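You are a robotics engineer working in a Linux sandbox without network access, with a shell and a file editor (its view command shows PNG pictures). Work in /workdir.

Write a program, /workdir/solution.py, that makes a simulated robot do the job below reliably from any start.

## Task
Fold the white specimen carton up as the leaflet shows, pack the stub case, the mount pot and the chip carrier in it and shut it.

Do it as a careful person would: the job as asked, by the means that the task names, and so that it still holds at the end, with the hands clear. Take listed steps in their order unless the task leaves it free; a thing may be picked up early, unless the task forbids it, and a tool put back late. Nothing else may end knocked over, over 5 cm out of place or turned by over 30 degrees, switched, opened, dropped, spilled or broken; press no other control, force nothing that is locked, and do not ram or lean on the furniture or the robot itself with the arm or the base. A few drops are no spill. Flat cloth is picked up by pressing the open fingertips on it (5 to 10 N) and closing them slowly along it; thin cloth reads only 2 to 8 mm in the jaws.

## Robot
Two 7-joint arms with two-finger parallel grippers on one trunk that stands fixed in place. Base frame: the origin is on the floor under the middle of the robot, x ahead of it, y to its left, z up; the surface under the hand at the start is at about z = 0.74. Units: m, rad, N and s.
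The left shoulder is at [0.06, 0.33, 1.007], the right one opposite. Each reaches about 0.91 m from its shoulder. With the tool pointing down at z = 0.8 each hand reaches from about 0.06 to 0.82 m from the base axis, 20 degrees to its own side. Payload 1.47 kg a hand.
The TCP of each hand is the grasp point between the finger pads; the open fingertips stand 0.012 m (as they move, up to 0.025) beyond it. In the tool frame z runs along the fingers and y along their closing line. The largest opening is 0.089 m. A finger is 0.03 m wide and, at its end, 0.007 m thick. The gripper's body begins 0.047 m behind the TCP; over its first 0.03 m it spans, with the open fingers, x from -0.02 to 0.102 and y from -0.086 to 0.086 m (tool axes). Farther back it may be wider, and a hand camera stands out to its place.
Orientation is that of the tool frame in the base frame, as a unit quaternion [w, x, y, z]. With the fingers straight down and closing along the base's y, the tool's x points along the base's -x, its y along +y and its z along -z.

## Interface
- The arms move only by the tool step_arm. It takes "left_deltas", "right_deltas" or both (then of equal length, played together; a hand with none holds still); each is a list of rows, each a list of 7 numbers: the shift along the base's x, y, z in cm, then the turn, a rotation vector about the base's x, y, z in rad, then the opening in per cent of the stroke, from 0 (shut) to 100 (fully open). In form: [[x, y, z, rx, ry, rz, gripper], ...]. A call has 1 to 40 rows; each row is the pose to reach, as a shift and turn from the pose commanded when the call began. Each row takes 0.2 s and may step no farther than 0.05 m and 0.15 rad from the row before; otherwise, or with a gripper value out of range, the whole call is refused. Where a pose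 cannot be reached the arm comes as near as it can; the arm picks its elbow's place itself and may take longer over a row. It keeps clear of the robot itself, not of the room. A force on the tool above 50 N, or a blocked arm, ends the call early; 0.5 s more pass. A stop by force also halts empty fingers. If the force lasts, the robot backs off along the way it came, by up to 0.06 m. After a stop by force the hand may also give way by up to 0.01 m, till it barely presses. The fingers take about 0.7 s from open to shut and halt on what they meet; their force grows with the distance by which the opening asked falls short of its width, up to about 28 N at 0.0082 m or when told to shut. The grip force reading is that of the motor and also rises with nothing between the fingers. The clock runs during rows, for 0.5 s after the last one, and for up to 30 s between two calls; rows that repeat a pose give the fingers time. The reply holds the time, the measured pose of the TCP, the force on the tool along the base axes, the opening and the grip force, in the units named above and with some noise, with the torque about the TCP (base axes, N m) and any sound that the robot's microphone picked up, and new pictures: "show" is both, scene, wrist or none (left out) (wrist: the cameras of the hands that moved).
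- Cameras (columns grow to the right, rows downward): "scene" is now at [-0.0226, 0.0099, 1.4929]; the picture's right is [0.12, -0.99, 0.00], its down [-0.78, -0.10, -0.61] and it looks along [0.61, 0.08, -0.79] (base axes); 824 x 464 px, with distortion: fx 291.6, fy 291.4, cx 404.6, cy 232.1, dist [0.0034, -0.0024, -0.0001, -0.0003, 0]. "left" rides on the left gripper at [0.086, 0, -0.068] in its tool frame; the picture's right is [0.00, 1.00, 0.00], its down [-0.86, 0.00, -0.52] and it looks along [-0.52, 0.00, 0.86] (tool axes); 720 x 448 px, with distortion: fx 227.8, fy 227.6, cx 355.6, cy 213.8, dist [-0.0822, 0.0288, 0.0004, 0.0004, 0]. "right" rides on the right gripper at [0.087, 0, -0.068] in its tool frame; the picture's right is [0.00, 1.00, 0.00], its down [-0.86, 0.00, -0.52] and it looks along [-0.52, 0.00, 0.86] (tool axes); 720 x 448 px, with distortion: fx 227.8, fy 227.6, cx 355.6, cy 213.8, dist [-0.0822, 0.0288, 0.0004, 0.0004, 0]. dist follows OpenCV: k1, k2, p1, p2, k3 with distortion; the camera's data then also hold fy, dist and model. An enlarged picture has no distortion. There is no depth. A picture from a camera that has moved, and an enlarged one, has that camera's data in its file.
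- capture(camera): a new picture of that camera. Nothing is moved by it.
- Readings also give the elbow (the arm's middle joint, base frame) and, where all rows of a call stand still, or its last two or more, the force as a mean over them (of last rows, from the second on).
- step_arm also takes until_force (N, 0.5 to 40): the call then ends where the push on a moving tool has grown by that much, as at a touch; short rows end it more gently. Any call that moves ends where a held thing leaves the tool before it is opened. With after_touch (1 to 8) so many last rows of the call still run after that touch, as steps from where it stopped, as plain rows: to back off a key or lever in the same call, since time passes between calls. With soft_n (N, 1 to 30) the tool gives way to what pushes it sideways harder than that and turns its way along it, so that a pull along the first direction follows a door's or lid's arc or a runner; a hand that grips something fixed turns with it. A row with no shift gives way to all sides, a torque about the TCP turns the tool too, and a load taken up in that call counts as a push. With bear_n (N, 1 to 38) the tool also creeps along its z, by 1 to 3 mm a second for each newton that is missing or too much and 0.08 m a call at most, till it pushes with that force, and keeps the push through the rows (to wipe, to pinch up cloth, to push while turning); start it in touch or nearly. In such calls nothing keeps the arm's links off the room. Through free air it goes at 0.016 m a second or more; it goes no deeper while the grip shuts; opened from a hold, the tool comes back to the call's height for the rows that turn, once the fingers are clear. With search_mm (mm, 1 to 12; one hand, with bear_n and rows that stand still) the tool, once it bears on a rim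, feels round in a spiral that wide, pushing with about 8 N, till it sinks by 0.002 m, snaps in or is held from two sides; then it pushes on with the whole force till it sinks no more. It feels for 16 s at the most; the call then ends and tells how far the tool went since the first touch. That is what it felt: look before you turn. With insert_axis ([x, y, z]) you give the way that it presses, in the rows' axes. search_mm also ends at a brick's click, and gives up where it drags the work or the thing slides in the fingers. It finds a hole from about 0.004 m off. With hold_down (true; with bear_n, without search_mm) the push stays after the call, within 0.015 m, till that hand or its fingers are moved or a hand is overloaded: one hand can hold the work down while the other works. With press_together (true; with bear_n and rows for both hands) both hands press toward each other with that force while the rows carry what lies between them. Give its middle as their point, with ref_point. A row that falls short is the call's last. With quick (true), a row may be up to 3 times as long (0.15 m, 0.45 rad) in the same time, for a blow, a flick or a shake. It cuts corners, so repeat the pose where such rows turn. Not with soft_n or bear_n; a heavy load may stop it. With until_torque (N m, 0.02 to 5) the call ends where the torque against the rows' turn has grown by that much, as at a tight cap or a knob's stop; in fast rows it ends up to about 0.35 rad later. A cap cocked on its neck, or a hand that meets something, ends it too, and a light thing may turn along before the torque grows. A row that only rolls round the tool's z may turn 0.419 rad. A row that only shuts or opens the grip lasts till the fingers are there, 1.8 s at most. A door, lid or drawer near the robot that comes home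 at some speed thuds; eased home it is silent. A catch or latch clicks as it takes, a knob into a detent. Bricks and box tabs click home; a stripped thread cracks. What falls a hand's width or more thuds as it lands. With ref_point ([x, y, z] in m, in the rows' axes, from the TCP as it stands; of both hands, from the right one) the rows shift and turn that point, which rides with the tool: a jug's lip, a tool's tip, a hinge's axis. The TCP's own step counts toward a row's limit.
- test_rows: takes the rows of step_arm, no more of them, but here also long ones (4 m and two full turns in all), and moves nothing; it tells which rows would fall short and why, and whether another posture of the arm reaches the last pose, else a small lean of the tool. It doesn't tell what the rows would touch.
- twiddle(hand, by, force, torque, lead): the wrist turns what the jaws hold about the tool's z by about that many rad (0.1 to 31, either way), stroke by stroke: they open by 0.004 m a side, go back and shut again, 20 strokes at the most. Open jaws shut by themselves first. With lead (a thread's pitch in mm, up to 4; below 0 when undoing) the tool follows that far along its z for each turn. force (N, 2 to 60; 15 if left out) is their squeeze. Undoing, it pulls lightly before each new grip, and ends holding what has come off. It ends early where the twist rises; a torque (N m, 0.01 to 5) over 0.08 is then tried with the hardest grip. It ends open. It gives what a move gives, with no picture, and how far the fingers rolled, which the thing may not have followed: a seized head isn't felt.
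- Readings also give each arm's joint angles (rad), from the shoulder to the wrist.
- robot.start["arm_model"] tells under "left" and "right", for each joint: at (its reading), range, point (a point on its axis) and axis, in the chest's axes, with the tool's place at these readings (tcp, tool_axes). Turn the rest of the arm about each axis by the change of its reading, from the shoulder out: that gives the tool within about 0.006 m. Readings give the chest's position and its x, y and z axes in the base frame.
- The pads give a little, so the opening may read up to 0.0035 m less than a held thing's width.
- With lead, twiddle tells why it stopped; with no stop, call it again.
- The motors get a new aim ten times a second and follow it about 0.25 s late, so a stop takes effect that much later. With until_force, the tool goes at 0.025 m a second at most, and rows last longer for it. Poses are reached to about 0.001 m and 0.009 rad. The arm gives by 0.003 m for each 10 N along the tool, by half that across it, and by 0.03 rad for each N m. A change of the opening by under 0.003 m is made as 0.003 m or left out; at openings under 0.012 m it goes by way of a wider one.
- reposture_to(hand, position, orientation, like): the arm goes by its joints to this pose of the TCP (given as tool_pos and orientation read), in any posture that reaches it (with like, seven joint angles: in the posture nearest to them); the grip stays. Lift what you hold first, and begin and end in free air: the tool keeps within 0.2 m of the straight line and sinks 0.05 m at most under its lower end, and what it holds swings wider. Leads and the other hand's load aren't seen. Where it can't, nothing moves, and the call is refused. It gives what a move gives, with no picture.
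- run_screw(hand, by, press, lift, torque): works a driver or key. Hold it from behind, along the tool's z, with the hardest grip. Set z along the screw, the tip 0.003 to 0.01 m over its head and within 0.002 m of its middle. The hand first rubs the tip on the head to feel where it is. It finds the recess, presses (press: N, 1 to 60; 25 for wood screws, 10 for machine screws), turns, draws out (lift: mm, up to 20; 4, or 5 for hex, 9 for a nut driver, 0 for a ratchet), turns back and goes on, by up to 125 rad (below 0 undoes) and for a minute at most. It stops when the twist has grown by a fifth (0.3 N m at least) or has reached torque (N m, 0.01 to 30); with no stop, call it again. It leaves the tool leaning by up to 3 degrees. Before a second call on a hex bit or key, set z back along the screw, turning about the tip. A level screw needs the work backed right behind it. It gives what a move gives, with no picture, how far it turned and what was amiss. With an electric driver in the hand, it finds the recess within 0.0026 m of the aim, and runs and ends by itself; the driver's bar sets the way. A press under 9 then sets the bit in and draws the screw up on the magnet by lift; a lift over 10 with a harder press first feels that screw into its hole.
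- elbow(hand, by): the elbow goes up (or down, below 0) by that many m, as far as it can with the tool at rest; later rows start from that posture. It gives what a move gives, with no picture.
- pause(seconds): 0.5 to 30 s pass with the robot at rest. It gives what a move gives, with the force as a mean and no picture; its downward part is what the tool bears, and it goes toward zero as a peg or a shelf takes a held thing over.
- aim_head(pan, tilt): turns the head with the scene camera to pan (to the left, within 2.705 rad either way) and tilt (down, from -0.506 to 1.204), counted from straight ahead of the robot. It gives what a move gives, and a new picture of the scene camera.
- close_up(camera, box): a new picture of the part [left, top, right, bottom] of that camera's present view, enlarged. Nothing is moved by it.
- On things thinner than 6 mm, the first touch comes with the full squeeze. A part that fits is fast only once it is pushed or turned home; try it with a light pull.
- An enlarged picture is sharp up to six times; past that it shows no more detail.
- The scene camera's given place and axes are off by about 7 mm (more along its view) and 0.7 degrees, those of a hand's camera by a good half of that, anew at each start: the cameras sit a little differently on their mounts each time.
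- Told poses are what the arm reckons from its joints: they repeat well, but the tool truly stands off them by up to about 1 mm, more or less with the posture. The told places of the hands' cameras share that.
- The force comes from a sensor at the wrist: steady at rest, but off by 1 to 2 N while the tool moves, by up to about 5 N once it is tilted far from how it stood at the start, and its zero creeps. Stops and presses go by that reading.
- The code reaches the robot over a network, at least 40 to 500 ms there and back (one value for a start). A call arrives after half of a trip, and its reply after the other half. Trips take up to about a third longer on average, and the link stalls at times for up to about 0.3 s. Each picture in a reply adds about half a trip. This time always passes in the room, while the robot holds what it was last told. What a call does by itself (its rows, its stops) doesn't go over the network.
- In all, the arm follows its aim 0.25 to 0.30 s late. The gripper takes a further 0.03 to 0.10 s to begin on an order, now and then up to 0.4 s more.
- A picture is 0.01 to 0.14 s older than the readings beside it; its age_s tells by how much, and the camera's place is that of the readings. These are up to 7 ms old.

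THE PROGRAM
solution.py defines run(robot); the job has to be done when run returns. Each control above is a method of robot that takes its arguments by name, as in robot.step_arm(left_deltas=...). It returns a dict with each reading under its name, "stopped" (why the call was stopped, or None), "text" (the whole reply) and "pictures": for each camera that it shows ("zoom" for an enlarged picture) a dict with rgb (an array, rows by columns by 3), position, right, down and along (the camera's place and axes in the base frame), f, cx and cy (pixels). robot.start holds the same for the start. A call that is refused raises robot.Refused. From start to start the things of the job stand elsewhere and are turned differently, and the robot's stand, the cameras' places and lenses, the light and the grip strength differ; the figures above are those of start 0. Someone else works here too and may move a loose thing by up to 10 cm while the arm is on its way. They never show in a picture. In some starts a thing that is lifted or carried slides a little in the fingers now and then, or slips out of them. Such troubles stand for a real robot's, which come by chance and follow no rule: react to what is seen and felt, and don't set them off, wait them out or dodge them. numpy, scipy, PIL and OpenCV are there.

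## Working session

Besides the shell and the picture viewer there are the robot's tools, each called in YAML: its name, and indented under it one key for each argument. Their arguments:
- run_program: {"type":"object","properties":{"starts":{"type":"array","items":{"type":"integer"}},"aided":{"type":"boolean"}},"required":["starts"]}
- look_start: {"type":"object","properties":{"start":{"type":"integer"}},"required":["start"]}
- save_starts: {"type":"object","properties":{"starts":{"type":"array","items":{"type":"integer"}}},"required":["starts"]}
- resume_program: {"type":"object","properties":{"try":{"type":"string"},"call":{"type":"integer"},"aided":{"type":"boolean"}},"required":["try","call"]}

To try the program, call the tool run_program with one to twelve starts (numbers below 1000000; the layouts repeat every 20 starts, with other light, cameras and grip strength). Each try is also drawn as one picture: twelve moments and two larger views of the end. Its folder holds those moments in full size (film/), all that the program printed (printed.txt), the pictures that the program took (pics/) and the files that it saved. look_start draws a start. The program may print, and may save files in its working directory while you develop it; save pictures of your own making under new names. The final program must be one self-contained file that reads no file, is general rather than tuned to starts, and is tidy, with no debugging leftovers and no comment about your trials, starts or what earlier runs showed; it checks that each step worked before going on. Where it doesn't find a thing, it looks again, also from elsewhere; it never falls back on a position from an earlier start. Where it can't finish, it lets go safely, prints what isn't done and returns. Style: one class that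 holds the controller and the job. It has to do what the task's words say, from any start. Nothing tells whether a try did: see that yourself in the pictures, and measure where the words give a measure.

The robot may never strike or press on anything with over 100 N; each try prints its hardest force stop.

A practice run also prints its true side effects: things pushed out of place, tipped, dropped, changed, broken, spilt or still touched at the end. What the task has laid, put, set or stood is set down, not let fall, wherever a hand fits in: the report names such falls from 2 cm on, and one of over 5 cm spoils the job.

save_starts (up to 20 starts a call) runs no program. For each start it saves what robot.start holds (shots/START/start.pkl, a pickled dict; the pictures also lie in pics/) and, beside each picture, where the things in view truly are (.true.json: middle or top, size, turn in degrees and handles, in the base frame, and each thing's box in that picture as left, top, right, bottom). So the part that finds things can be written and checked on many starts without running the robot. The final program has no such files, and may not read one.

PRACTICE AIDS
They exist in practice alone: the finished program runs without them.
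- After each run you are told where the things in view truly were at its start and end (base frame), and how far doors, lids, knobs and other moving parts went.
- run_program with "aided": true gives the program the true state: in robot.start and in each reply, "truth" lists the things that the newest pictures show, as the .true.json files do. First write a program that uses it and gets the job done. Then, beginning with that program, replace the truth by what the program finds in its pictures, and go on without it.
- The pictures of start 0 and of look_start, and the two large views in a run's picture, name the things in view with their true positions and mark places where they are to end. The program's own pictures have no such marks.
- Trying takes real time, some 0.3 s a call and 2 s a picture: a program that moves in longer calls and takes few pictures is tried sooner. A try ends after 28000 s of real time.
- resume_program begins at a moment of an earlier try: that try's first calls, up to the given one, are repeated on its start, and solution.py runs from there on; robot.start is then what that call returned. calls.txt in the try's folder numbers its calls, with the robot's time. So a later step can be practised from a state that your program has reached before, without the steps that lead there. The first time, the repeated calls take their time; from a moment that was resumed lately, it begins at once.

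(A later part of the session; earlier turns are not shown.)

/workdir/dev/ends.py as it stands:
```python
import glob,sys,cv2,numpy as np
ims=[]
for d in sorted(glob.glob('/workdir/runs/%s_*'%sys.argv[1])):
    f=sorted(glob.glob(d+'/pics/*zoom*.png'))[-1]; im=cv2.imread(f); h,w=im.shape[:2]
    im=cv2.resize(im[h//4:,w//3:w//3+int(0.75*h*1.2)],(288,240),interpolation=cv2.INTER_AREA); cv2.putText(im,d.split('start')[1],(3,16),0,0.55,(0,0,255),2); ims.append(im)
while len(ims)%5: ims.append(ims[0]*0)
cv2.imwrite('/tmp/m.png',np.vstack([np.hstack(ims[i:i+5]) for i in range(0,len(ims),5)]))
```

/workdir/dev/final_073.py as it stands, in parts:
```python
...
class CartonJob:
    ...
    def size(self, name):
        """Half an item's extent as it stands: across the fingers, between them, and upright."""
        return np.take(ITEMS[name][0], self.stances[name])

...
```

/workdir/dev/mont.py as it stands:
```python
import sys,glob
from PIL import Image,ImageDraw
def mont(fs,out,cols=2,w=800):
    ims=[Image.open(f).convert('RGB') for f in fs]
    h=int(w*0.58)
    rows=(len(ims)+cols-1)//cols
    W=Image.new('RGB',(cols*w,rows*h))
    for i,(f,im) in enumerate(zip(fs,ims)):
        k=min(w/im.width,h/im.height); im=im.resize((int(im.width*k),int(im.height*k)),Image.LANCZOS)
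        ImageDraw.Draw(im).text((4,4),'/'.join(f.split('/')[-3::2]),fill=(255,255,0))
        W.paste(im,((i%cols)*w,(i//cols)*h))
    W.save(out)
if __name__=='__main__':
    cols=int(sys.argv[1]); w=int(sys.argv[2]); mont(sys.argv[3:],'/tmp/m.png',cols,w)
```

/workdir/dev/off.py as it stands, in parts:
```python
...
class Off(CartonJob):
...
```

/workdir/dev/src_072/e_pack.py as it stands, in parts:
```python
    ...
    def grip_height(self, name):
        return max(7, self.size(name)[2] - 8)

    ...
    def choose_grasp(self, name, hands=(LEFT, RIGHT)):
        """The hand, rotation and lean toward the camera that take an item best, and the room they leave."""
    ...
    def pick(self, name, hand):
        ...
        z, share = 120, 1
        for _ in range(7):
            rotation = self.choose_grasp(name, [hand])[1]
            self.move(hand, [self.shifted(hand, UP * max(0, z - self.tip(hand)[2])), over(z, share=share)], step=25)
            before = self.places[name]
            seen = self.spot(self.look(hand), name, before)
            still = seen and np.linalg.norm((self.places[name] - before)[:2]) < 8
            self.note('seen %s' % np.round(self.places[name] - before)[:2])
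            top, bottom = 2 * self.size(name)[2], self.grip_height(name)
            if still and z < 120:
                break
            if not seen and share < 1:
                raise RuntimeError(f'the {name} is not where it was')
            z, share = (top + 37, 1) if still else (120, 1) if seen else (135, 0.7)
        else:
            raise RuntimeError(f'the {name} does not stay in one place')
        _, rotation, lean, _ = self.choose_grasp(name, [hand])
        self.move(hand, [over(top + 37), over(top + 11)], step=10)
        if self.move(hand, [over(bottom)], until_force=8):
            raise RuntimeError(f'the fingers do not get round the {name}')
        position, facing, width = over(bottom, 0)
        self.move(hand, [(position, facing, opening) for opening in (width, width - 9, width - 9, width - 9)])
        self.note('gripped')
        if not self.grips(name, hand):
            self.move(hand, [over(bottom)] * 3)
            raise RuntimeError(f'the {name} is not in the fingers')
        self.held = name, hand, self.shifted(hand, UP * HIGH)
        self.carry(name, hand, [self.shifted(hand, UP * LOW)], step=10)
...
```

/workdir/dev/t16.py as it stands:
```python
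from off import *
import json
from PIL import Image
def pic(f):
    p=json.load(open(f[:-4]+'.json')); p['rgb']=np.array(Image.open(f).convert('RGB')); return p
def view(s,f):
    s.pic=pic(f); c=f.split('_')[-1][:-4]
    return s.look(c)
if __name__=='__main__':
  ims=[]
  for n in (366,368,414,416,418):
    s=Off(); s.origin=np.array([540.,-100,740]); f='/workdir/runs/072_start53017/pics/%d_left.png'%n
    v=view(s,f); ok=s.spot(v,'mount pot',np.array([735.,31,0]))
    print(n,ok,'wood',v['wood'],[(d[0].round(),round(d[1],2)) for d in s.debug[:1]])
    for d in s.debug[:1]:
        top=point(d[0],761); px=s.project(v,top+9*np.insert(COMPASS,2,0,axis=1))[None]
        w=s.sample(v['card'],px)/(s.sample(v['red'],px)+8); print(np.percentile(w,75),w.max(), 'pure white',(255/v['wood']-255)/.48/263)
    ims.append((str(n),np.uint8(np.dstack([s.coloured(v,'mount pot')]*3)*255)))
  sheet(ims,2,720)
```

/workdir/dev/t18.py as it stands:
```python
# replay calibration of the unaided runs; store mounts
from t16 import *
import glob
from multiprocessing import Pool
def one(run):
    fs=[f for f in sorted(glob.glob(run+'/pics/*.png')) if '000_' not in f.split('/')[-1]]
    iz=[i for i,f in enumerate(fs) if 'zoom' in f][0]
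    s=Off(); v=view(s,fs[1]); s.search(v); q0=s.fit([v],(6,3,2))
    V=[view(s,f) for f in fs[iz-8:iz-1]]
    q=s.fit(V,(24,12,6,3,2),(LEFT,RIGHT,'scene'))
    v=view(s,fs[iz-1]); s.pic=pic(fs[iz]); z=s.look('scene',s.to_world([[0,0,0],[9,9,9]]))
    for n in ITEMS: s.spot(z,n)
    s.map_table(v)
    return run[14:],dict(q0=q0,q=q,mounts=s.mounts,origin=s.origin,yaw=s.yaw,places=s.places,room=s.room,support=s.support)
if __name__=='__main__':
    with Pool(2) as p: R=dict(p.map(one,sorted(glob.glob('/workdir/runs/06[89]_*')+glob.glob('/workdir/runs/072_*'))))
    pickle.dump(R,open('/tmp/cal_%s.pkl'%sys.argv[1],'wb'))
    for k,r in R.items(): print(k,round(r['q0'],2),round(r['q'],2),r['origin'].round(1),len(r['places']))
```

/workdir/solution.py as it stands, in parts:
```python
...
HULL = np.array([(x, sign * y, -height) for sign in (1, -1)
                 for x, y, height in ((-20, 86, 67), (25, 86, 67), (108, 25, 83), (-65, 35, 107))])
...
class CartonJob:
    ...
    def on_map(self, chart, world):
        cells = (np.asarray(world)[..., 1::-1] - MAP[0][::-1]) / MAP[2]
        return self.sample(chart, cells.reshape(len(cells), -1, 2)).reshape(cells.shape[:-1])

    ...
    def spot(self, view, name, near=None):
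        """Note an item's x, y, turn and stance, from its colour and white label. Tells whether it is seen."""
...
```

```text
truly, at the start (base frame, m): white specimen carton middle [0.556, -0.089, 0.741], turned 9.0 degrees; stub case middle [0.758, 0.096, 0.75], turned -9.0 degrees; white specimen carton inside top [0.555, -0.087, 0.743], turned 9.0 degrees; mount pot middle [0.733, -0.07, 0.75], turned -20.0 degrees; chip carrier middle [0.752, 0.028, 0.749], turned 171.0 degrees; white specimen carton lid flap middle [0.507, 0.209, 0.741], turned to 0.0 degrees (shut 90.0, open 0.0); white specimen carton lid middle [0.522, 0.114, 0.741], turned to 0.0 degrees (shut 90.0, open 0.0); white specimen carton left lid wing middle [0.428, 0.102, 0.741], turned to 0.0 degrees (shut 90.0, open 0.0); white specimen carton right lid wing middle [0.616, 0.133, 0.741], turned to 0.0 degrees (shut 90.0, open 0.0); white specimen carton back wall middle [0.539, 0.015, 0.741], turned to 0.0 degrees (shut 90.0, open 0.0); white specimen carton left front ear middle [0.469, -0.212, 0.741], turned to -0.0 degrees (shut 90.0, open 0.0); white specimen carton left back ear middle [0.435, -0.002, 0.741], turned to 0.0 degrees (shut 90.0, open 0.0); white specimen carton left side middle [0.451, -0.106, 0.741], turned to -0.0 degrees (shut 90.0, open 0.0); white specimen carton right back ear middle [0.643, 0.032, 0.741], turned to 0.0 degrees (shut 90.0, open 0.0); white specimen carton front wall middle [0.573, -0.194, 0.741], turned to -0.0 degrees (shut 90.0, open 0.0); white specimen carton wall top middle [0.577, -0.221, 0.741], turned to 0.0 degrees (shut 90.0, open 0.0)
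truly, at the end (base frame, m): white specimen carton middle [0.509, -0.098, 0.741], turned 3.0 degrees; stub case middle [0.475, -0.1, 0.753], turned 93.0 degrees; white specimen carton inside top [0.509, -0.096, 0.743], turned 3.0 degrees; mount pot middle [0.541, -0.065, 0.753], turned -21.0 degrees; chip carrier middle [0.544, -0.123, 0.752], turned -87.0 degrees; white specimen carton wall top middle [0.512, -0.176, 0.789], turned to 93.0 degrees (shut 90.0, open 0.0); white specimen carton front wall middle [0.512, -0.18, 0.766], turned to 89.4 degrees (shut 90.0, open 0.0); white specimen carton inner wall middle [0.512, -0.173, 0.765], turned to 86.1 degrees (shut 90.0, open 0.0); white specimen carton lid flap middle [0.512, -0.168, 0.769], turned to 86.6 degrees (shut 90.0, open 0.0); white specimen carton left side middle [0.427, -0.102, 0.766], turned to 89.6 degrees (shut 90.0, open 0.0); white specimen carton left lid wing middle [0.432, -0.098, 0.77], turned to 90.6 degrees (shut 90.0, open 0.0); white specimen carton right front ear middle [0.565, -0.174, 0.766], turned to 89.6 degrees (shut 90.0, open 0.0); white specimen carton lid middle [0.508, -0.091, 0.789], turned to 93.1 degrees (shut 90.0, open 0.0); new target middle [0.69, -0.42, 0.759], turned -90.0 degrees; white specimen carton left back ear middle [0.45, -0.022, 0.766], turned to 89.8 degrees (shut 90.0, open 0.0); white specimen carton right lid wing middle [0.585, -0.09, 0.77], turned to 90.7 degrees (shut 90.0, open 0.0)
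truly, parts that move: white specimen carton lid flap turns from 90 (shut) to 0 (open) degrees: 0 at the start, 0 to 136.8 on the way, 86.6 at the end; white specimen carton lid turns from 90 (shut) to 0 (open) degrees: 0 at the start, -0.2 to 93.1 on the way, 93.1 at the end; white specimen carton left lid wing turns from 90 (shut) to 0 (open) degrees: 0 at the start, 0 to 171.3 on the way, 90.6 at the end; white specimen carton right lid wing turns from 90 (shut) to 0 (open) degrees: 0 at the start, 0 to 169.5 on the way, 90.7 at the end; white specimen carton back wall turns from 90 (shut) to 0 (open) degrees: 0 at the start, -1.5 to 90.9 on the way, 87.4 at the end; white specimen carton left front ear turns from 90 (shut) to 0 (open) degrees: -0 at the start, -0.1 to 155.8 on the way, 89.6 at the end; white specimen carton left back ear turns from 90 (shut) to 0 (open) degrees: 0 at the start, -0.1 to 172 on the way, 89.8 at the end; white specimen carton left side turns from 90 (shut) to 0 (open) degrees: -0 at the start, -0 to 134.2 on the way, 89.6 at the end
The carton is packed and shut.

start 906733: the program ran to its end; ended at 701 s after 400 calls; force stops 0; side effects: none; picture: runs/074_start906733/film.png
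truly, at the start (base frame, m): white specimen carton middle [0.603, -0.215, 0.741], turned 25.0 degrees; stub case middle [0.748, -0.017, 0.75], turned -81.0 degrees; white specimen carton inside top [0.602, -0.213, 0.743], turned 25.0 degrees; mount pot middle [0.61, 0.181, 0.75], turned 155.0 degrees; chip carrier middle [0.67, 0.084, 0.749], turned 23.0 degrees; white specimen carton lid flap middle [0.476, 0.059, 0.741], turned to -0.0 degrees (shut 90.0, open 0.0); white specimen carton left back ear middle [0.463, -0.164, 0.741], turned to 0.0 degrees (shut 90.0, open 0.0); white specimen carton lid middle [0.516, -0.028, 0.741], turned to 0.0 degrees (shut 90.0, open 0.0); white specimen carton left side middle [0.507, -0.259, 0.741], turned to -0.0 degrees (shut 90.0, open 0.0); white specimen carton left lid wing middle [0.428, -0.065, 0.741], turned to 0.0 degrees (shut 90.0, open 0.0); white specimen carton right lid wing middle [0.601, 0.015, 0.741], turned to 0.0 degrees (shut 90.0, open 0.0); white specimen carton back wall middle [0.559, -0.119, 0.741], turned to 0.0 degrees (shut 90.0, open 0.0); white specimen carton left front ear middle [0.553, -0.357, 0.741], turned to -0.0 degrees (shut 90.0, open 0.0); white specimen carton right back ear middle [0.654, -0.075, 0.741], turned to 0.0 degrees (shut 90.0, open 0.0); white specimen carton front wall middle [0.648, -0.311, 0.741], turned to -0.0 degrees (shut 90.0, open 0.0); white specimen carton right side middle [0.699, -0.17, 0.741], turned to -0.0 degrees (shut 90.0, open 0.0)
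truly, at the end (base frame, m): white specimen carton middle [0.511, -0.125, 0.741], turned 6.0 degrees; stub case middle [0.477, -0.128, 0.753], turned -85.0 degrees; white specimen carton inside top [0.511, -0.124, 0.743], turned 6.0 degrees; mount pot middle [0.542, -0.095, 0.753], turned 156.0 degrees; chip carrier middle [0.547, -0.149, 0.752], turned 6.0 degrees; white specimen carton left front ear middle [0.466, -0.209, 0.766], turned to 89.6 degrees (shut 90.0, open 0.0); white specimen carton wall top middle [0.519, -0.203, 0.789], turned to 94.4 degrees (shut 90.0, open 0.0); white specimen carton front wall middle [0.519, -0.207, 0.766], turned to 89.4 degrees (shut 90.0, open 0.0); white specimen carton inner wall middle [0.518, -0.2, 0.765], turned to 84.8 degrees (shut 90.0, open 0.0); white specimen carton lid flap middle [0.518, -0.195, 0.769], turned to 86.6 degrees (shut 90.0, open 0.0); white specimen carton left side middle [0.43, -0.133, 0.766], turned to 89.7 degrees (shut 90.0, open 0.0); white specimen carton left lid wing middle [0.433, -0.129, 0.77], turned to 88.5 degrees (shut 90.0, open 0.0); white specimen carton right front ear middle [0.571, -0.198, 0.766], turned to 89.6 degrees (shut 90.0, open 0.0); white specimen carton lid middle [0.51, -0.118, 0.789], turned to 93.0 degrees (shut 90.0, open 0.0); new target middle [0.64, -0.47, 0.759], turned -90.0 degrees; white specimen carton left back ear middle [0.449, -0.053, 0.766], turned to 89.4 degrees (shut 90.0, open 0.0)
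truly, parts that move: white specimen carton lid flap turns from 90 (shut) to 0 (open) degrees: -0 at the start, -0 to 135.3 on the way, 86.6 at the end; white specimen carton left back ear turns from 90 (shut) to 0 (open) degrees: 0 at the start, -1.4 to 172 on the way, 89.4 at the end; white specimen carton lid turns from 90 (shut) to 0 (open) degrees: 0 at the start, -0.2 to 93 on the way, 93 at the end; white specimen carton left side turns from 90 (shut) to 0 (open) degrees: -0 at the start, -0 to 134.9 on the way, 89.7 at the end; white specimen carton left lid wing turns from 90 (shut) to 0 (open) degrees: 0 at the start, 0 to 168.9 on the way, 88.5 at the end; white specimen carton right lid wing turns from 90 (shut) to 0 (open) degrees: 0 at the start, 0 to 171.2 on the way, 89.7 at the end; white specimen carton back wall turns from 90 (shut) to 0 (open) degrees: 0 at the start, -1.5 to 90.9 on the way, 87.4 at the end; white specimen carton left front ear turns from 90 (shut) to 0 (open) degrees: -0 at the start, -1.4 to 156.2 on the way, 89.6 at the end
The carton is packed and shut.

start 917855: the program ran to its end; ended at 776 s after 418 calls; force stops 0; side effects: none; picture: runs/074_start917855/film.png
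truly, at the start (base frame, m): white specimen carton middle [0.375, 0.007, 0.741], turned 15.0 degrees; stub case middle [0.536, 0.253, 0.75], turned 140.0 degrees; white specimen carton inside top [0.374, 0.008, 0.743], turned 15.0 degrees; mount pot middle [0.597, 0.146, 0.75], turned 46.0 degrees; chip carrier middle [0.599, -0.081, 0.749], turned -163.0 degrees; white specimen carton right lid wing middle [0.412, 0.234, 0.741], turned to 0.0 degrees (shut 90.0, open 0.0); white specimen carton right back ear middle [0.449, 0.136, 0.741], turned to 0.0 degrees (shut 90.0, open 0.0); white specimen carton front wall middle [0.403, -0.095, 0.741], turned to -0.0 degrees (shut 90.0, open 0.0); white specimen carton wall top middle [0.41, -0.122, 0.741], turned to 0.0 degrees (shut 90.0, open 0.0); white specimen carton right front ear middle [0.505, -0.069, 0.741], turned to -0.0 degrees (shut 90.0, open 0.0); white specimen carton lid middle [0.321, 0.206, 0.741], turned to 0.0 degrees (shut 90.0, open 0.0); white specimen carton inner wall middle [0.417, -0.148, 0.741], turned to 0.0 degrees (shut 90.0, open 0.0); white specimen carton lid flap middle [0.296, 0.299, 0.741], turned to 0.0 degrees (shut 90.0, open 0.0); white specimen carton back wall middle [0.347, 0.109, 0.741], turned to 0.0 degrees (shut 90.0, open 0.0); white specimen carton right side middle [0.477, 0.034, 0.741], turned to -0.0 degrees (shut 90.0, open 0.0); white specimen carton left front ear middle [0.301, -0.124, 0.741], turned to -0.0 degrees (shut 90.0, open 0.0)
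truly, at the end (base frame, m): white specimen carton middle [0.408, -0.098, 0.741], turned 1.0 degrees; stub case middle [0.373, -0.099, 0.753], turned 91.0 degrees; white specimen carton inside top [0.408, -0.096, 0.743], turned 1.0 degrees; mount pot middle [0.441, -0.069, 0.753], turned 42.0 degrees; chip carrier middle [0.44, -0.123, 0.752], turned -180.0 degrees; white specimen carton wall top middle [0.409, -0.176, 0.789], turned to 93.7 degrees (shut 90.0, open 0.0); white specimen carton front wall middle [0.409, -0.18, 0.766], turned to 89.4 degrees (shut 90.0, open 0.0); white specimen carton inner wall middle [0.409, -0.173, 0.765], turned to 85.4 degrees (shut 90.0, open 0.0); white specimen carton lid flap middle [0.409, -0.168, 0.768], turned to 86.3 degrees (shut 90.0, open 0.0); new target middle [0.54, -0.32, 0.759], turned -90.0 degrees; white specimen carton right front ear middle [0.462, -0.175, 0.766], turned to 89.6 degrees (shut 90.0, open 0.0); white specimen carton left side middle [0.326, -0.099, 0.766], turned to 89.7 degrees (shut 90.0, open 0.0); white specimen carton left lid wing middle [0.331, -0.095, 0.77], turned to 90.5 degrees (shut 90.0, open 0.0); white specimen carton lid middle [0.408, -0.091, 0.788], turned to 93.3 degrees (shut 90.0, open 0.0); white specimen carton right lid wing middle [0.484, -0.092, 0.77], turned to 91.9 degrees (shut 90.0, open 0.0); white specimen carton right side middle [0.489, -0.096, 0.766], turned to 89.7 degrees (shut 90.0, open 0.0)
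truly, parts that move: white specimen carton right lid wing turns from 90 (shut) to 0 (open) degrees: 0 at the start, 0 to 172 on the way, 91.9 at the end; white specimen carton right back ear turns from 90 (shut) to 0 (open) degrees: 0 at the start, -4.6 to 172 on the way, 90.3 at the end; white specimen carton front wall turns from 90 (shut) to 0 (open) degrees: -0 at the start, -2.5 to 91.6 on the way, 89.4 at the end; white specimen carton wall top turns from 90 (shut) to 0 (open) degrees: 0 at the start, -0.1 to 97.7 on the way, 93.7 at the end; white specimen carton right front ear turns from 90 (shut) to 0 (open) degrees: -0 at the start, -4.7 to 156.7 on the way, 89.6 at the end; white specimen carton lid turns from 90 (shut) to 0 (open) degrees: 0 at the start, -0.1 to 93.3 on the way, 93.3 at the end; white specimen carton inner wall turns from 90 (shut) to 0 (open) degrees: 0 at the start, 0 to 107.1 on the way, 85.4 at the end; white specimen carton lid flap turns from 90 (shut) to 0 (open) degrees: 0 at the start, 0 to 136 on the way, 86.3 at the end
The carton is packed and shut.

start 928979: the program ran to its end; ended at 763 s after 415 calls; force stops 0; side effects: none; picture: runs/074_start928979/film.png
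truly, at the start (base frame, m): white specimen carton middle [0.368, 0.039, 0.741], turned 3.0 degrees; stub case middle [0.532, 0.245, 0.75], turned -94.0 degrees; white specimen carton inside top [0.368, 0.04, 0.743], turned 3.0 degrees; mount pot middle [0.558, 0.163, 0.75], turned 173.0 degrees; chip carrier middle [0.574, 0.09, 0.749], turned -87.0 degrees; white specimen carton right front ear middle [0.48, -0.063, 0.741], turned to -0.0 degrees (shut 90.0, open 0.0); white specimen carton front wall middle [0.374, -0.067, 0.741], turned to -0.0 degrees (shut 90.0, open 0.0); white specimen carton wall top middle [0.376, -0.094, 0.741], turned to 0.0 degrees (shut 90.0, open 0.0); white specimen carton inner wall middle [0.378, -0.121, 0.741], turned to 0.0 degrees (shut 90.0, open 0.0); white specimen carton right side middle [0.474, 0.045, 0.741], turned to -0.0 degrees (shut 90.0, open 0.0); white specimen carton left front ear middle [0.269, -0.075, 0.741], turned to -0.0 degrees (shut 90.0, open 0.0); white specimen carton right back ear middle [0.468, 0.15, 0.741], turned to 0.0 degrees (shut 90.0, open 0.0); white specimen carton left side middle [0.263, 0.033, 0.741], turned to -0.0 degrees (shut 90.0, open 0.0); white specimen carton lid flap middle [0.351, 0.34, 0.741], turned to -0.0 degrees (shut 90.0, open 0.0); new target middle [0.49, -0.32, 0.759], turned -90.0 degrees; white specimen carton back wall middle [0.362, 0.144, 0.741], turned to 0.0 degrees (shut 90.0, open 0.0)
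truly, at the end (base frame, m): white specimen carton middle [0.404, -0.1, 0.741], turned 4.0 degrees; stub case middle [0.371, -0.1, 0.753], turned -86.0 degrees; white specimen carton inside top [0.404, -0.098, 0.743], turned 4.0 degrees; mount pot middle [0.436, -0.07, 0.753], turned -139.0 degrees; chip carrier middle [0.44, -0.126, 0.752], turned 4.0 degrees; new target middle [0.49, -0.32, 0.759], turned -90.0 degrees; white specimen carton wall top middle [0.409, -0.178, 0.789], turned to 93.9 degrees (shut 90.0, open 0.0); white specimen carton left front ear middle [0.357, -0.182, 0.766], turned to 89.6 degrees (shut 90.0, open 0.0); white specimen carton front wall middle [0.409, -0.182, 0.766], turned to 89.4 degrees (shut 90.0, open 0.0); white specimen carton inner wall middle [0.409, -0.175, 0.765], turned to 85.2 degrees (shut 90.0, open 0.0); white specimen carton lid flap middle [0.409, -0.17, 0.769], turned to 86.6 degrees (shut 90.0, open 0.0); white specimen carton right front ear middle [0.461, -0.175, 0.766], turned to 89.6 degrees (shut 90.0, open 0.0); white specimen carton left side middle [0.323, -0.105, 0.766], turned to 89.7 degrees (shut 90.0, open 0.0); white specimen carton left lid wing middle [0.327, -0.101, 0.77], turned to 90.2 degrees (shut 90.0, open 0.0); white specimen carton lid middle [0.404, -0.093, 0.789], turned to 93.0 degrees (shut 90.0, open 0.0); white specimen carton right lid wing middle [0.48, -0.091, 0.77], turned to 90.9 degrees (shut 90.0, open 0.0)
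truly, parts that move: white specimen carton right front ear turns from 90 (shut) to 0 (open) degrees: -0 at the start, -3.5 to 156.3 on the way, 89.6 at the end; white specimen carton front wall turns from 90 (shut) to 0 (open) degrees: -0 at the start, -2.2 to 91.8 on the way, 89.4 at the end; white specimen carton wall top turns from 90 (shut) to 0 (open) degrees: 0 at the start, -0.2 to 98 on the way, 93.9 at the end; white specimen carton inner wall turns from 90 (shut) to 0 (open) degrees: 0 at the start, 0 to 107.4 on the way, 85.2 at the end; white specimen carton right side turns from 90 (shut) to 0 (open) degrees: -0 at the start, -0 to 136.4 on the way, 89.7 at the end; white specimen carton left front ear turns from 90 (shut) to 0 (open) degrees: -0 at the start, -1.4 to 156.3 on the way, 89.6 at the end; white specimen carton right back ear turns from 90 (shut) to 0 (open) degrees: 0 at the start, -3.5 to 172 on the way, 89.4 at the end; white specimen carton left side turns from 90 (shut) to 0 (open) degrees: -0 at the start, -0 to 134.9 on the way, 89.7 at the end
The carton is packed and shut.

start 939097: the program ran to its end; ended at 700 s after 420 calls; force stops 0; side effects: none; picture: runs/074_start939097/film.png
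truly, at the start (base frame, m): white specimen carton middle [0.55, -0.048, 0.741], turned 7.0 degrees; stub case middle [0.736, 0.12, 0.75], turned -154.0 degrees; white specimen carton inside top [0.55, -0.046, 0.743], turned 7.0 degrees; mount pot middle [0.735, 0.031, 0.75], turned -167.0 degrees; chip carrier middle [0.762, -0.096, 0.749], turned 130.0 degrees; white specimen carton left lid wing middle [0.429, 0.148, 0.741], turned to 0.0 degrees (shut 90.0, open 0.0); white specimen carton left front ear middle [0.459, -0.168, 0.741], turned to -0.0 degrees (shut 90.0, open 0.0); white specimen carton lid middle [0.525, 0.157, 0.741], turned to 0.0 degrees (shut 90.0, open 0.0); white specimen carton lid flap middle [0.512, 0.252, 0.741], turned to -0.0 degrees (shut 90.0, open 0.0); white specimen carton left side middle [0.446, -0.061, 0.741], turned to -0.0 degrees (shut 90.0, open 0.0); white specimen carton left back ear middle [0.433, 0.043, 0.741], turned to 0.0 degrees (shut 90.0, open 0.0); white specimen carton front wall middle [0.564, -0.153, 0.741], turned to -0.0 degrees (shut 90.0, open 0.0); white specimen carton wall top middle [0.567, -0.18, 0.741], turned to 0.0 degrees (shut 90.0, open 0.0); white specimen carton inner wall middle [0.571, -0.207, 0.741], turned to 0.0 degrees (shut 90.0, open 0.0); white specimen carton back wall middle [0.537, 0.057, 0.741], turned to 0.0 degrees (shut 90.0, open 0.0); white specimen carton right lid wing middle [0.619, 0.172, 0.741], turned to 0.0 degrees (shut 90.0, open 0.0)
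truly, at the end (base frame, m): white specimen carton middle [0.5, -0.099, 0.741], turned 2.0 degrees; stub case middle [0.467, -0.101, 0.753], turned -87.0 degrees; white specimen carton inside top [0.5, -0.097, 0.743], turned 2.0 degrees; mount pot middle [0.533, -0.069, 0.753], turned 166.0 degrees; chip carrier middle [0.533, -0.123, 0.752], turned -177.0 degrees; white specimen carton left front ear middle [0.451, -0.179, 0.766], turned to 89.6 degrees (shut 90.0, open 0.0); white specimen carton wall top middle [0.503, -0.177, 0.789], turned to 90.7 degrees (shut 90.0, open 0.0); white specimen carton front wall middle [0.503, -0.18, 0.766], turned to 89.4 degrees (shut 90.0, open 0.0); white specimen carton inner wall middle [0.503, -0.173, 0.766], turned to 88.5 degrees (shut 90.0, open 0.0); white specimen carton lid flap middle [0.503, -0.169, 0.769], turned to 86.7 degrees (shut 90.0, open 0.0); white specimen carton left side middle [0.418, -0.102, 0.766], turned to 89.3 degrees (shut 90.0, open 0.0); white specimen carton left lid wing middle [0.423, -0.098, 0.77], turned to 91.0 degrees (shut 90.0, open 0.0); white specimen carton right front ear middle [0.556, -0.175, 0.766], turned to 89.6 degrees (shut 90.0, open 0.0); white specimen carton lid middle [0.5, -0.092, 0.789], turned to 93.0 degrees (shut 90.0, open 0.0); white specimen carton left back ear middle [0.442, -0.023, 0.766], turned to 89.7 degrees (shut 90.0, open 0.0); new target middle [0.69, -0.42, 0.759], turned -90.0 degrees
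truly, parts that move: white specimen carton left lid wing turns from 90 (shut) to 0 (open) degrees: 0 at the start, -0.1 to 172 on the way, 91 at the end; white specimen carton left front ear turns from 90 (shut) to 0 (open) degrees: -0 at the start, -2.1 to 157.2 on the way, 89.6 at the end; white specimen carton lid turns from 90 (shut) to 0 (open) degrees: 0 at the start, -0.2 to 93 on the way, 93 at the end; white specimen carton lid flap turns from 90 (shut) to 0 (open) degrees: -0 at the start, -0 to 135.6 on the way, 86.7 at the end; white specimen carton left side turns from 90 (shut) to 0 (open) degrees: -0 at the start, -0.1 to 135.6 on the way, 89.3 at the end; white specimen carton left back ear turns from 90 (shut) to 0 (open) degrees: 0 at the start, -2.1 to 172 on the way, 89.7 at the end; white specimen carton front wall turns from 90 (shut) to 0 (open) degrees: -0 at the start, -2.1 to 95.6 on the way, 89.4 at the end; white specimen carton wall top turns from 90 (shut) to 0 (open) degrees: 0 at the start, -0.2 to 91.8 on the way, 90.7 at the end
The carton is packed and shut.
```

```bash
cd /workdir; python3 dev/ends.py 074; cp /tmp/m.png /tmp/ends074.png; ls runs/074_start673470/pics | grep png | awk -F_ '$1>360' | tr '\n' ' '; sed -n '392,412p' runs/074_start673470/calls.txt | tr '\n' ';'
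```

```text
365_right.png 366_scene.png 371_right.png 376_left.png 377_scene.png 379_left.png 381_left.png 390_scene.png 391_scene.png 392_scene.png 393_zoom.png 395_right.png 396_scene.png 398_right.png 400_right.png 406_right.png 407_scene.png 412_right.png 416_right.png 417_scene.png 419_right.png 421_right.png 426_scene.png 427_scene.png 428_scene.png 429_zoom.png 431_right.png 432_scene.png 434_right.png 436_right.png 442_right.png 443_scene.png 448_right.png 454_left.png 455_right.png 456_scene.png 458_left.png 459_right.png 460_scene.png 465_left.png 466_right.png 467_scene.png 485_scene.png 486_zoom.png 392 772.4 s reposture_to;393 773.8 s aim_head;394 774.3 s capture;395 775.7 s capture;396 776.2 s close_up;397 779.7 s reposture_to;398 780.1 s capture;399 780.6 s capture;400 784.3 s step_arm;401 784.6 s capture;402 786.6 s step_arm;403 787.0 s capture;404 789.0 s step_arm;405 790.8 s step_arm;406 792.7 s step_arm;407 794.2 s step_arm;408 796.9 s step_arm;409 797.2 s capture;410 797.7 s capture;411 801.5 s step_arm;412 803.9 s step_arm;
```

View /tmp/ends074.png

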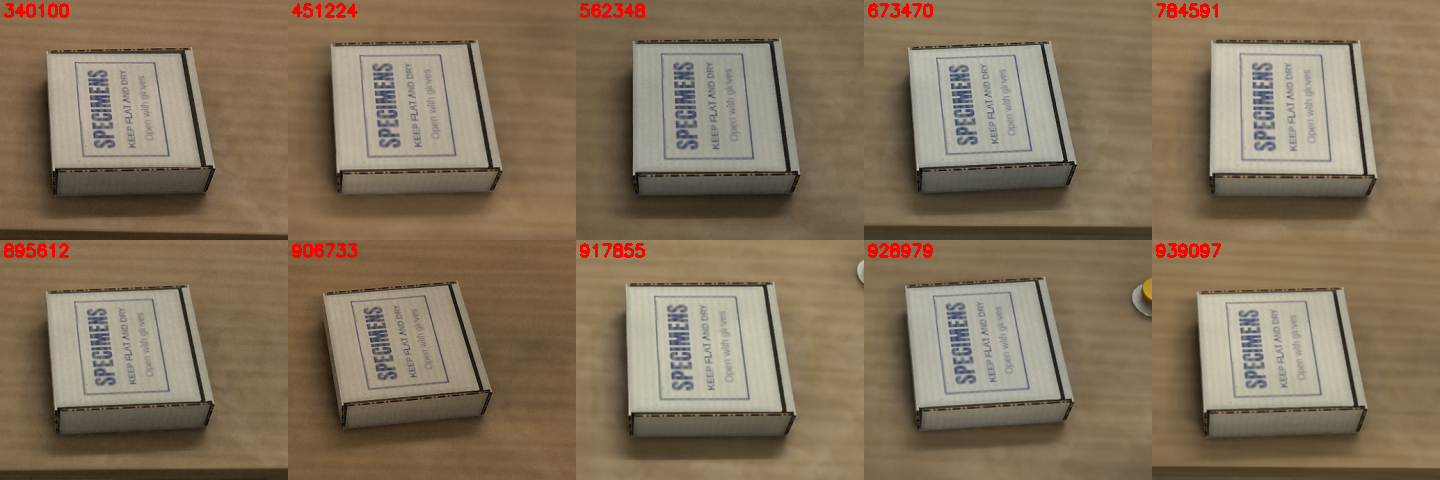

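```bash
cd /workdir; p=runs/074_start673470/pics; python3 dev/mont.py 2 520 $p/393_zoom.png $p/421_right.png $p/429_zoom.png $p/436_right.png; cmp solution.py runs/074_start673470/solution.py && echo same; grep -n "^import\|^from\|^class\|open(\|print(\|note(\|debug\|truth" solution.py; grep -n -i "#.*\(start\|trial\|run \|earlier\)" solution.py
```

```text
same
6:from contextlib import suppress
7:from itertools import product
9:import cv2
10:import numpy as np
11:from scipy.optimize import least_squares
12:from scipy.spatial.transform import Rotation
127:class CartonJob:
1264:                print(f'{title}: {trouble}')
1279:        print('Not done: ' + '; '.join(step[0] for step in steps) if steps else 'The carton is packed and shut.')
```

View /tmp/m.png

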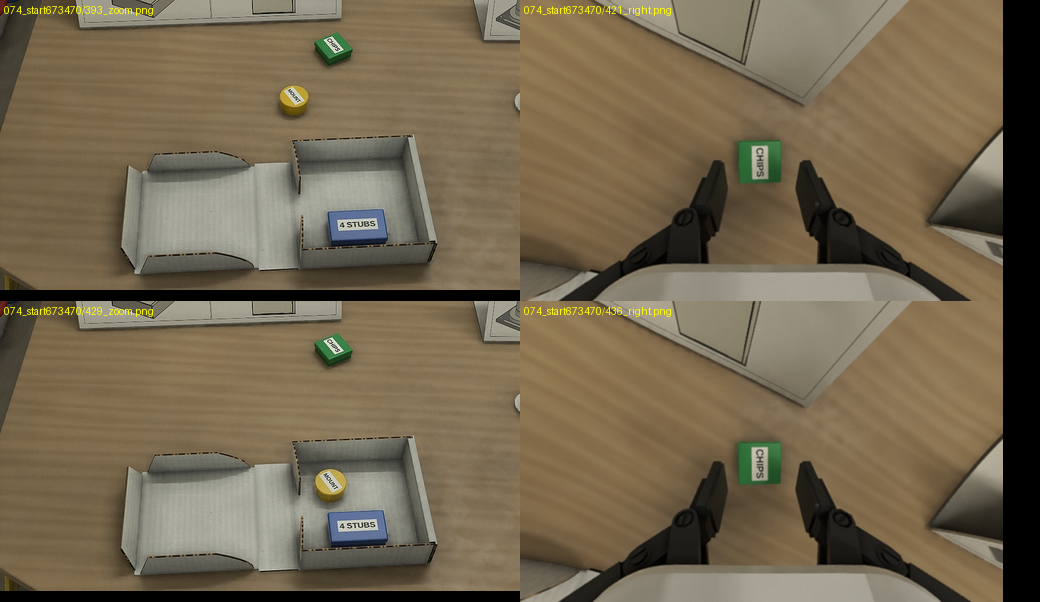

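```bash
cd /workdir; sed -n '384,392p;401,407p' runs/074_start673470/calls.txt | tr '\n' ';'; echo; cd dev; python3 - <<'E'
from t16 import *
import t18
run='/workdir/runs/074_start673470'; c=t18.one(run)[1]
a,b=[cv2.imread(run+'/pics/%d_right.png'%n,0).astype(np.float32) for n in(421,436)]
print('leaflet shift px',np.round(cv2.phaseCorrelate(a[:160,150:600],b[:160,150:600])[0],2),'chip',np.round(cv2.phaseCorrelate(a[190:300,315:405],b[190:300,315:405])[0],2))
s=Off(); s.mounts=c['mounts']; s.origin=c['origin']; s.room=c['room']
v=view(s,run+'/pics/421_right.png'); s.spot(v,'chip carrier',np.array([745.,-81,0])); print(s.places,v['position'])
A=np.array([v['right'],v['down'],v['along']]); R=A.T@np.array([[0,1,0],[-.86,0,-.52],[-.52,0,.86]]); print(R.round(2))
H=np.r_[s.places['chip carrier'][:2],747]+HULL@R.T; print(np.c_[H,s.on_map(s.room,H)].round())
E
grep -n "def move_both" -A42 ../solution.py | head -75
```

```text
384 757.7 s capture;385 761.3 s step_arm;386 761.7 s capture;387 763.7 s step_arm;388 764.0 s capture;389 766.0 s step_arm;390 768.1 s step_arm;391 769.7 s step_arm;392 772.4 s reposture_to;401 784.6 s capture;402 786.6 s step_arm;403 787.0 s capture;404 789.0 s step_arm;405 790.8 s step_arm;406 792.7 s step_arm;407 794.2 s step_arm;
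leaflet shift px [ 1.74 -0.18] chip [-0.27  0.53]
{'chip carrier': array([744.11, -80.6 , 120.13])} [0.7781, -0.0533, 0.9103]
[[ 0.79  0.49  0.38]
 [ 0.47 -0.87  0.15]
 [ 0.41  0.06 -0.92]]
[[ 744. -175.  805.  111.]
 [ 780. -154.  823.   73.]
 [ 810.  -65.  868.    8.]
 [ 669. -158.  821.  166.]
 [ 661.  -25.  795.  157.]
 [ 697.   -4.  814.  121.]
 [ 786.  -21.  866.   32.]
 [ 635.  -97.  817.  187.]]
218:    def move_both(self, ways, step=40.0, **options):
219-        """Take each hand through its poses. Tells whether a touch that was asked for ended the motion."""
220-        rows = {hand: self.rows(hand, way, step) for hand, way in ways.items()}
221-        count = max(map(len, rows.values()))
222-        rows = {hand: way + way[-1:] * (count - len(way)) for hand, way in rows.items()}
223-        done = 0
224-        while done < count:
225-            deltas = {}
226-            for hand, way in rows.items():
227-                start, facing, _ = self.aim[hand]
228-                deltas[hand + '_deltas'] = [
229-                    [*((position - start) / 10).tolist(),
230-                     *Rotation.from_matrix(rotation @ facing.T).as_rotvec().tolist(),
231-                     float(np.clip(100 * opening / STROKE, 0, 100))]
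232-                    for position, rotation, opening in way[done:done + 40]]
233-            reply = self.call('step_arm', **deltas, **options)
234-            stop, short = reply['stopped'], 'out of reach' in reply['text']
235-            ends = {hand: way[done:done + 40][-1] for hand, way in rows.items()}
236-            self.aim.update(ends)
237-            if stop or short or 'bear_n' in options:
238-                for hand in rows:
239-                    self.sync(hand)
240-            if stop and 'left the tool' in stop:
241-                done += max(0, int(stop.split('row ')[1].split()[0]) - 1)
242-            elif stop and 'changed by as much' in stop:
243-                return True
244-            elif stop:
245-                raise RuntimeError(stop)
246-            elif short and any(np.linalg.norm(self.aim[hand][0] - end[0]) > 15 for hand, end in ends.items()):
247-                raise RuntimeError('a pose is out of reach')
248-            else:
249-                done += 40
250-        return False
251-
252-    def move(self, hand, way, step=40.0, **options):
253-        return self.move_both({hand: way}, step, **options)
254-
255-    def touch(self, hand, pose, force=2):
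256-        """Creep toward a pose. Tells whether something was met on the way."""
257-        return self.move(hand, [pose], step=2, until_force=force)
258-
259-    def stay(self, hand, rows):
260-        return [self.aim[hand]] * rows
```

```bash
cd /workdir; cat > solution.py <<'E'
def run(robot):
    r = robot.start
    print(r['stopped'], r['right_tool_pos'], r['right_ft_force'], r['right_ft_torque'], r['right_joint angles'])
    for rows in ([[0, 0, 1.5]], [[0, 0, -0.5]], [[0, 0, -0.5]], [[0, 0, -0.5]], [[0, 0, -0.2]], [[0, 0, -0.2]]):
        r = robot.step_arm(right_deltas=[rows[0] + [0, 0, 0, 61.8]] * 4)
        print(r['right_tool_pos'], r['right_ft_force'], r['right_ft_torque'])
E
```

```text
(no output)
```

resume_program:
  try: "074_start673470"
  call: 391

```text
start 673470: the program ran to its end; ended at 780 s after 6 calls; force stops 0; side effects: none; picture: runs/075_start673470/film.png
truly, at the start (base frame, m): white specimen carton middle [0.463, 0.0, 0.741], turned 25.0 degrees; stub case middle [0.66, -0.088, 0.75], turned -97.0 degrees; white specimen carton inside top [0.462, 0.001, 0.743], turned 25.0 degrees; mount pot middle [0.738, 0.072, 0.75], turned 153.0 degrees; chip carrier middle [0.745, -0.081, 0.749], turned -150.0 degrees; new target middle [0.64, -0.37, 0.759], turned -90.0 degrees; white specimen carton inner wall middle [0.53, -0.146, 0.741], turned to 0.0 degrees (shut 90.0, open 0.0); white specimen carton wall top middle [0.519, -0.121, 0.741], turned to 0.0 degrees (shut 90.0, open 0.0); white specimen carton lid middle [0.377, 0.187, 0.741], turned to 0.0 degrees (shut 90.0, open 0.0); white specimen carton back wall middle [0.419, 0.096, 0.741], turned to 0.0 degrees (shut 90.0, open 0.0); white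 specimen carton right lid wing middle [0.462, 0.23, 0.741], turned to 0.0 degrees (shut 90.0, open 0.0); white specimen carton right back ear middle [0.515, 0.139, 0.741], turned to 0.0 degrees (shut 90.0, open 0.0); white specimen carton front wall middle [0.507, -0.096, 0.741], turned to -0.0 degrees (shut 90.0, open 0.0); white specimen carton left front ear middle [0.412, -0.142, 0.741], turned to -0.0 degrees (shut 90.0, open 0.0); white specimen carton left lid wing middle [0.289, 0.15, 0.741], turned to 0.0 degrees (shut 90.0, open 0.0); white specimen carton lid flap middle [0.336, 0.274, 0.741], turned to -0.0 degrees (shut 90.0, open 0.0)
truly, at the end (base frame, m): white specimen carton middle [0.455, -0.1, 0.741], turned 4.0 degrees; stub case middle [0.419, -0.098, 0.753], turned -86.0 degrees; white specimen carton inside top [0.455, -0.098, 0.743], turned 4.0 degrees; mount pot middle [0.486, -0.067, 0.753], turned -149.0 degrees; chip carrier middle [0.745, -0.081, 0.749], turned -150.0 degrees; white specimen carton right side middle [0.536, -0.095, 0.766], turned to 89.7 degrees (shut 90.0, open 0.0); carton leaflet middle [0.904, 0.118, 0.873], turned -86.0 degrees; white specimen carton right back ear middle [0.505, -0.021, 0.766], turned to 95.8 degrees (shut 90.0, open 0.0); white specimen carton right front ear middle [0.512, -0.175, 0.766], turned to 89.6 degrees (shut 90.0, open 0.0); white specimen carton lid flap middle [0.437, 0.188, 0.76], turned to 72.3 degrees (shut 90.0, open 0.0); white specimen carton wall top middle [0.46, -0.179, 0.789], turned to 94.0 degrees (shut 90.0, open 0.0); white specimen carton inner wall middle [0.459, -0.175, 0.765], turned to 85.1 degrees (shut 90.0, open 0.0); white specimen carton front wall middle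 [0.46, -0.182, 0.766], turned to 89.4 degrees (shut 90.0, open 0.0); white specimen carton right lid wing middle [0.518, 0.114, 0.76], turned to 92.1 degrees (shut 90.0, open 0.0); new target middle [0.64, -0.37, 0.759], turned -90.0 degrees; white specimen carton left lid wing middle [0.365, 0.104, 0.76], turned to 91.3 degrees (shut 90.0, open 0.0)
truly, parts that move: white specimen carton inner wall turns from 90 (shut) to 0 (open) degrees: 0 at the start, 0 to 107.1 on the way, 85.1 at the end; white specimen carton wall top turns from 90 (shut) to 0 (open) degrees: 0 at the start, -0.2 to 98 on the way, 94 at the end; white specimen carton lid turns from 90 (shut) to 0 (open) degrees: 0 at the start, -0.1 to 1.3 on the way, -0 at the end; white specimen carton back wall turns from 90 (shut) to 0 (open) degrees: 0 at the start, -1.5 to 0.2 on the way, 0 at the end; white specimen carton right lid wing turns from 90 (shut) to 0 (open) degrees: 0 at the start, 0 to 172 on the way, 92.1 at the end; white specimen carton right back ear turns from 90 (shut) to 0 (open) degrees: 0 at the start, -4.1 to 172 on the way, 95.8 at the end; white specimen carton front wall turns from 90 (shut) to 0 (open) degrees: -0 at the start, -1.7 to 91.6 on the way, 89.4 at the end; white specimen carton left front ear turns from 90 (shut) to 0 (open) degrees: -0 at the start, -1.3 to 156 on the way, 89.6 at the end
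None [0.7355, -0.083, 0.8749] [-0.1, 0.3, -0.1] [-0.03, 0.02, -0.01] [0.475, 0.682, -0.159, 1.506, 0.199, 0.543, -0.295]
[0.7359, -0.0834, 0.8899] [-0.2, 0.1, -0.2] [0.0, 0.0, 0.0]
[0.7361, -0.0833, 0.8846] [-0.2, 0.2, 0.1] [-0.02, 0.01, -0.01]
[0.7361, -0.0832, 0.8799] [-0.2, 0.2, 0.1] [-0.02, 0.0, -0.01]
[0.7361, -0.083, 0.8747] [-0.3, 0.1, 0.0] [-0.01, -0.01, 0.0]
[0.736, -0.083, 0.8729] [-0.2, 0.2, -0.1] [-0.02, 0.0, -0.01]
[0.736, -0.083, 0.8708] [-0.1, 0.3, 0.0] [-0.03, 0.02, -0.01]
```

```bash
cd /workdir; cp dev/final_073.py solution.py; cmp solution.py runs/074_start673470/solution.py && echo restored
```

```text
restored
```

```bash
cd /workdir; cat > solution.py <<'E'
def run(robot):
    r = robot.start
    print(r['stopped'], r['right_tool_pos'], r['right_ft_force'], r['right_ft_torque'], r['right_orientation'])
    for rows in ([[0, 0, 0.6]], [[0, 0, -0.2]], [[0, 0, -0.2]], [[0, 0, -0.1]], [[0, 0, -0.1]], [[0, 0, -0.1]]):
        r = robot.step_arm(right_deltas=[rows[0] + [0, 0, 0, 61.8]] * 4)
        print(r['right_tool_pos'], r['right_ft_force'], r['right_ft_torque'])
E
```

```text
(no output)
```

resume_program:
  try: "074_start673470"
  call: 390

```text
start 673470: the program ran to its end; ended at 778 s after 6 calls; force stops 0; side effects: none; picture: runs/076_start673470/film.png
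truly, at the start (base frame, m): white specimen carton middle [0.463, 0.0, 0.741], turned 25.0 degrees; stub case middle [0.66, -0.088, 0.75], turned -97.0 degrees; white specimen carton inside top [0.462, 0.001, 0.743], turned 25.0 degrees; mount pot middle [0.738, 0.072, 0.75], turned 153.0 degrees; chip carrier middle [0.745, -0.081, 0.749], turned -150.0 degrees; new target middle [0.64, -0.37, 0.759], turned -90.0 degrees; white specimen carton inner wall middle [0.53, -0.146, 0.741], turned to 0.0 degrees (shut 90.0, open 0.0); white specimen carton wall top middle [0.519, -0.121, 0.741], turned to 0.0 degrees (shut 90.0, open 0.0); white specimen carton lid middle [0.377, 0.187, 0.741], turned to 0.0 degrees (shut 90.0, open 0.0); white specimen carton back wall middle [0.419, 0.096, 0.741], turned to 0.0 degrees (shut 90.0, open 0.0); white specimen carton right lid wing middle [0.462, 0.23, 0.741], turned to 0.0 degrees (shut 90.0, open 0.0); white specimen carton right back ear middle [0.515, 0.139, 0.741], turned to 0.0 degrees (shut 90.0, open 0.0); white specimen carton front wall middle [0.507, -0.096, 0.741], turned to -0.0 degrees (shut 90.0, open 0.0); white specimen carton left front ear middle [0.412, -0.142, 0.741], turned to -0.0 degrees (shut 90.0, open 0.0); white specimen carton left lid wing middle [0.289, 0.15, 0.741], turned to 0.0 degrees (shut 90.0, open 0.0); white specimen carton lid flap middle [0.336, 0.274, 0.741], turned to -0.0 degrees (shut 90.0, open 0.0)
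truly, at the end (base frame, m): white specimen carton middle [0.455, -0.1, 0.741], turned 4.0 degrees; stub case middle [0.419, -0.098, 0.753], turned -86.0 degrees; white specimen carton inside top [0.455, -0.098, 0.743], turned 4.0 degrees; mount pot middle [0.486, -0.067, 0.753], turned -149.0 degrees; chip carrier middle [0.745, -0.081, 0.749], turned -150.0 degrees; white specimen carton right side middle [0.536, -0.095, 0.766], turned to 89.7 degrees (shut 90.0, open 0.0); white specimen carton right back ear middle [0.505, -0.021, 0.766], turned to 95.8 degrees (shut 90.0, open 0.0); white specimen carton right front ear middle [0.512, -0.175, 0.766], turned to 89.6 degrees (shut 90.0, open 0.0); carton leaflet middle [0.904, 0.118, 0.873], turned -86.0 degrees; white specimen carton lid flap middle [0.437, 0.188, 0.76], turned to 72.3 degrees (shut 90.0, open 0.0); white specimen carton inner wall middle [0.459, -0.175, 0.765], turned to 85.1 degrees (shut 90.0, open 0.0); white specimen carton wall top middle [0.46, -0.179, 0.789], turned to 94.0 degrees (shut 90.0, open 0.0); white specimen carton front wall middle [0.46, -0.182, 0.766], turned to 89.4 degrees (shut 90.0, open 0.0); white specimen carton right lid wing middle [0.518, 0.114, 0.76], turned to 92.1 degrees (shut 90.0, open 0.0); white specimen carton back wall middle [0.448, 0.005, 0.742], turned to 0.0 degrees (shut 90.0, open 0.0); new target middle [0.64, -0.37, 0.759], turned -90.0 degrees
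truly, parts that move: white specimen carton inner wall turns from 90 (shut) to 0 (open) degrees: 0 at the start, 0 to 107.1 on the way, 85.1 at the end; white specimen carton wall top turns from 90 (shut) to 0 (open) degrees: 0 at the start, -0.2 to 98 on the way, 94 at the end; white specimen carton lid turns from 90 (shut) to 0 (open) degrees: 0 at the start, -0.1 to 1.3 on the way, -0 at the end; white specimen carton back wall turns from 90 (shut) to 0 (open) degrees: 0 at the start, -1.5 to 0.2 on the way, 0 at the end; white specimen carton right lid wing turns from 90 (shut) to 0 (open) degrees: 0 at the start, 0 to 172 on the way, 92.1 at the end; white specimen carton right back ear turns from 90 (shut) to 0 (open) degrees: 0 at the start, -4.1 to 172 on the way, 95.8 at the end; white specimen carton front wall turns from 90 (shut) to 0 (open) degrees: -0 at the start, -1.7 to 91.6 on the way, 89.4 at the end; white specimen carton left front ear turns from 90 (shut) to 0 (open) degrees: -0 at the start, -1.3 to 156 on the way, 89.6 at the end
stopped in row 1 (right hand): the force on the tool changed by as much as was asked; the commanded pose now lies on the row's line, as far along as the tool got [0.7357, -0.0832, 0.7678] [0.1, -0.2, 0.9] [-0.01, 0.02, -0.01] [-0.026, 0.945, 0.25, 0.209]
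[0.7361, -0.0831, 0.774] [0.0, 0.1, -0.3] [0.0, 0.02, 0.0]
[0.7359, -0.0829, 0.7717] [-0.2, 0.1, 0.0] [-0.01, -0.01, -0.01]
[0.7363, -0.083, 0.77] [-0.2, 0.3, 0.2] [-0.03, 0.02, -0.01]
[0.7362, -0.0831, 0.769] [-0.2, 0.1, 0.1] [-0.01, 0.0, 0.0]
[0.7364, -0.0829, 0.7676] [-0.1, 0.2, 0.0] [-0.02, 0.02, -0.01]
[0.7365, -0.0829, 0.7676] [0.3, 0.3, 1.9] [0.01, 0.06, -0.01]
```

```bash
cd /workdir; cp dev/final_073.py solution.py; cmp solution.py runs/074_start673470/solution.py && echo restored
```

```text
restored
```

```bash
cd /workdir; grep -n "LOW" src/a_head.py; python3 - <<'E'
p='src/e_pack.py'; s=open(p).read()
s=s.replace("            top, bottom = 2 * self.size(name)[2], self.grip_height(name)\n","            top = 2 * self.size(name)[2]\n")
s=s.replace("""        _, rotation, lean, _ = self.choose_grasp(name, [hand])
""","""        _, rotation, lean, _ = self.choose_grasp(name, [hand])
        dip = np.abs(rotation[2, :2]) @ (15, self.size(name)[1] + 12)  # of the leaning fingers' lowest corner
        bottom = max(self.grip_height(name), dip + 2)
""")
open(p,'w').write(s)
E
python3 dev/final.py; diff dev/final_073.py solution.py; cp solution.py dev/final_077.py
```

```text
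22:LOW, HIGH = 30.0, 70.0  # heights at which an item is carried: over the other items, and over the carton's walls
unused def __init__
1286 lines
1033c1033
<             top, bottom = 2 * self.size(name)[2], self.grip_height(name)
---
>             top = 2 * self.size(name)[2]
1041a1042,1043
>         dip = np.abs(rotation[2, :2]) @ (15, self.size(name)[1] + 12)  # of the leaning fingers' lowest corner
>         bottom = max(self.grip_height(name), dip + 2)
```

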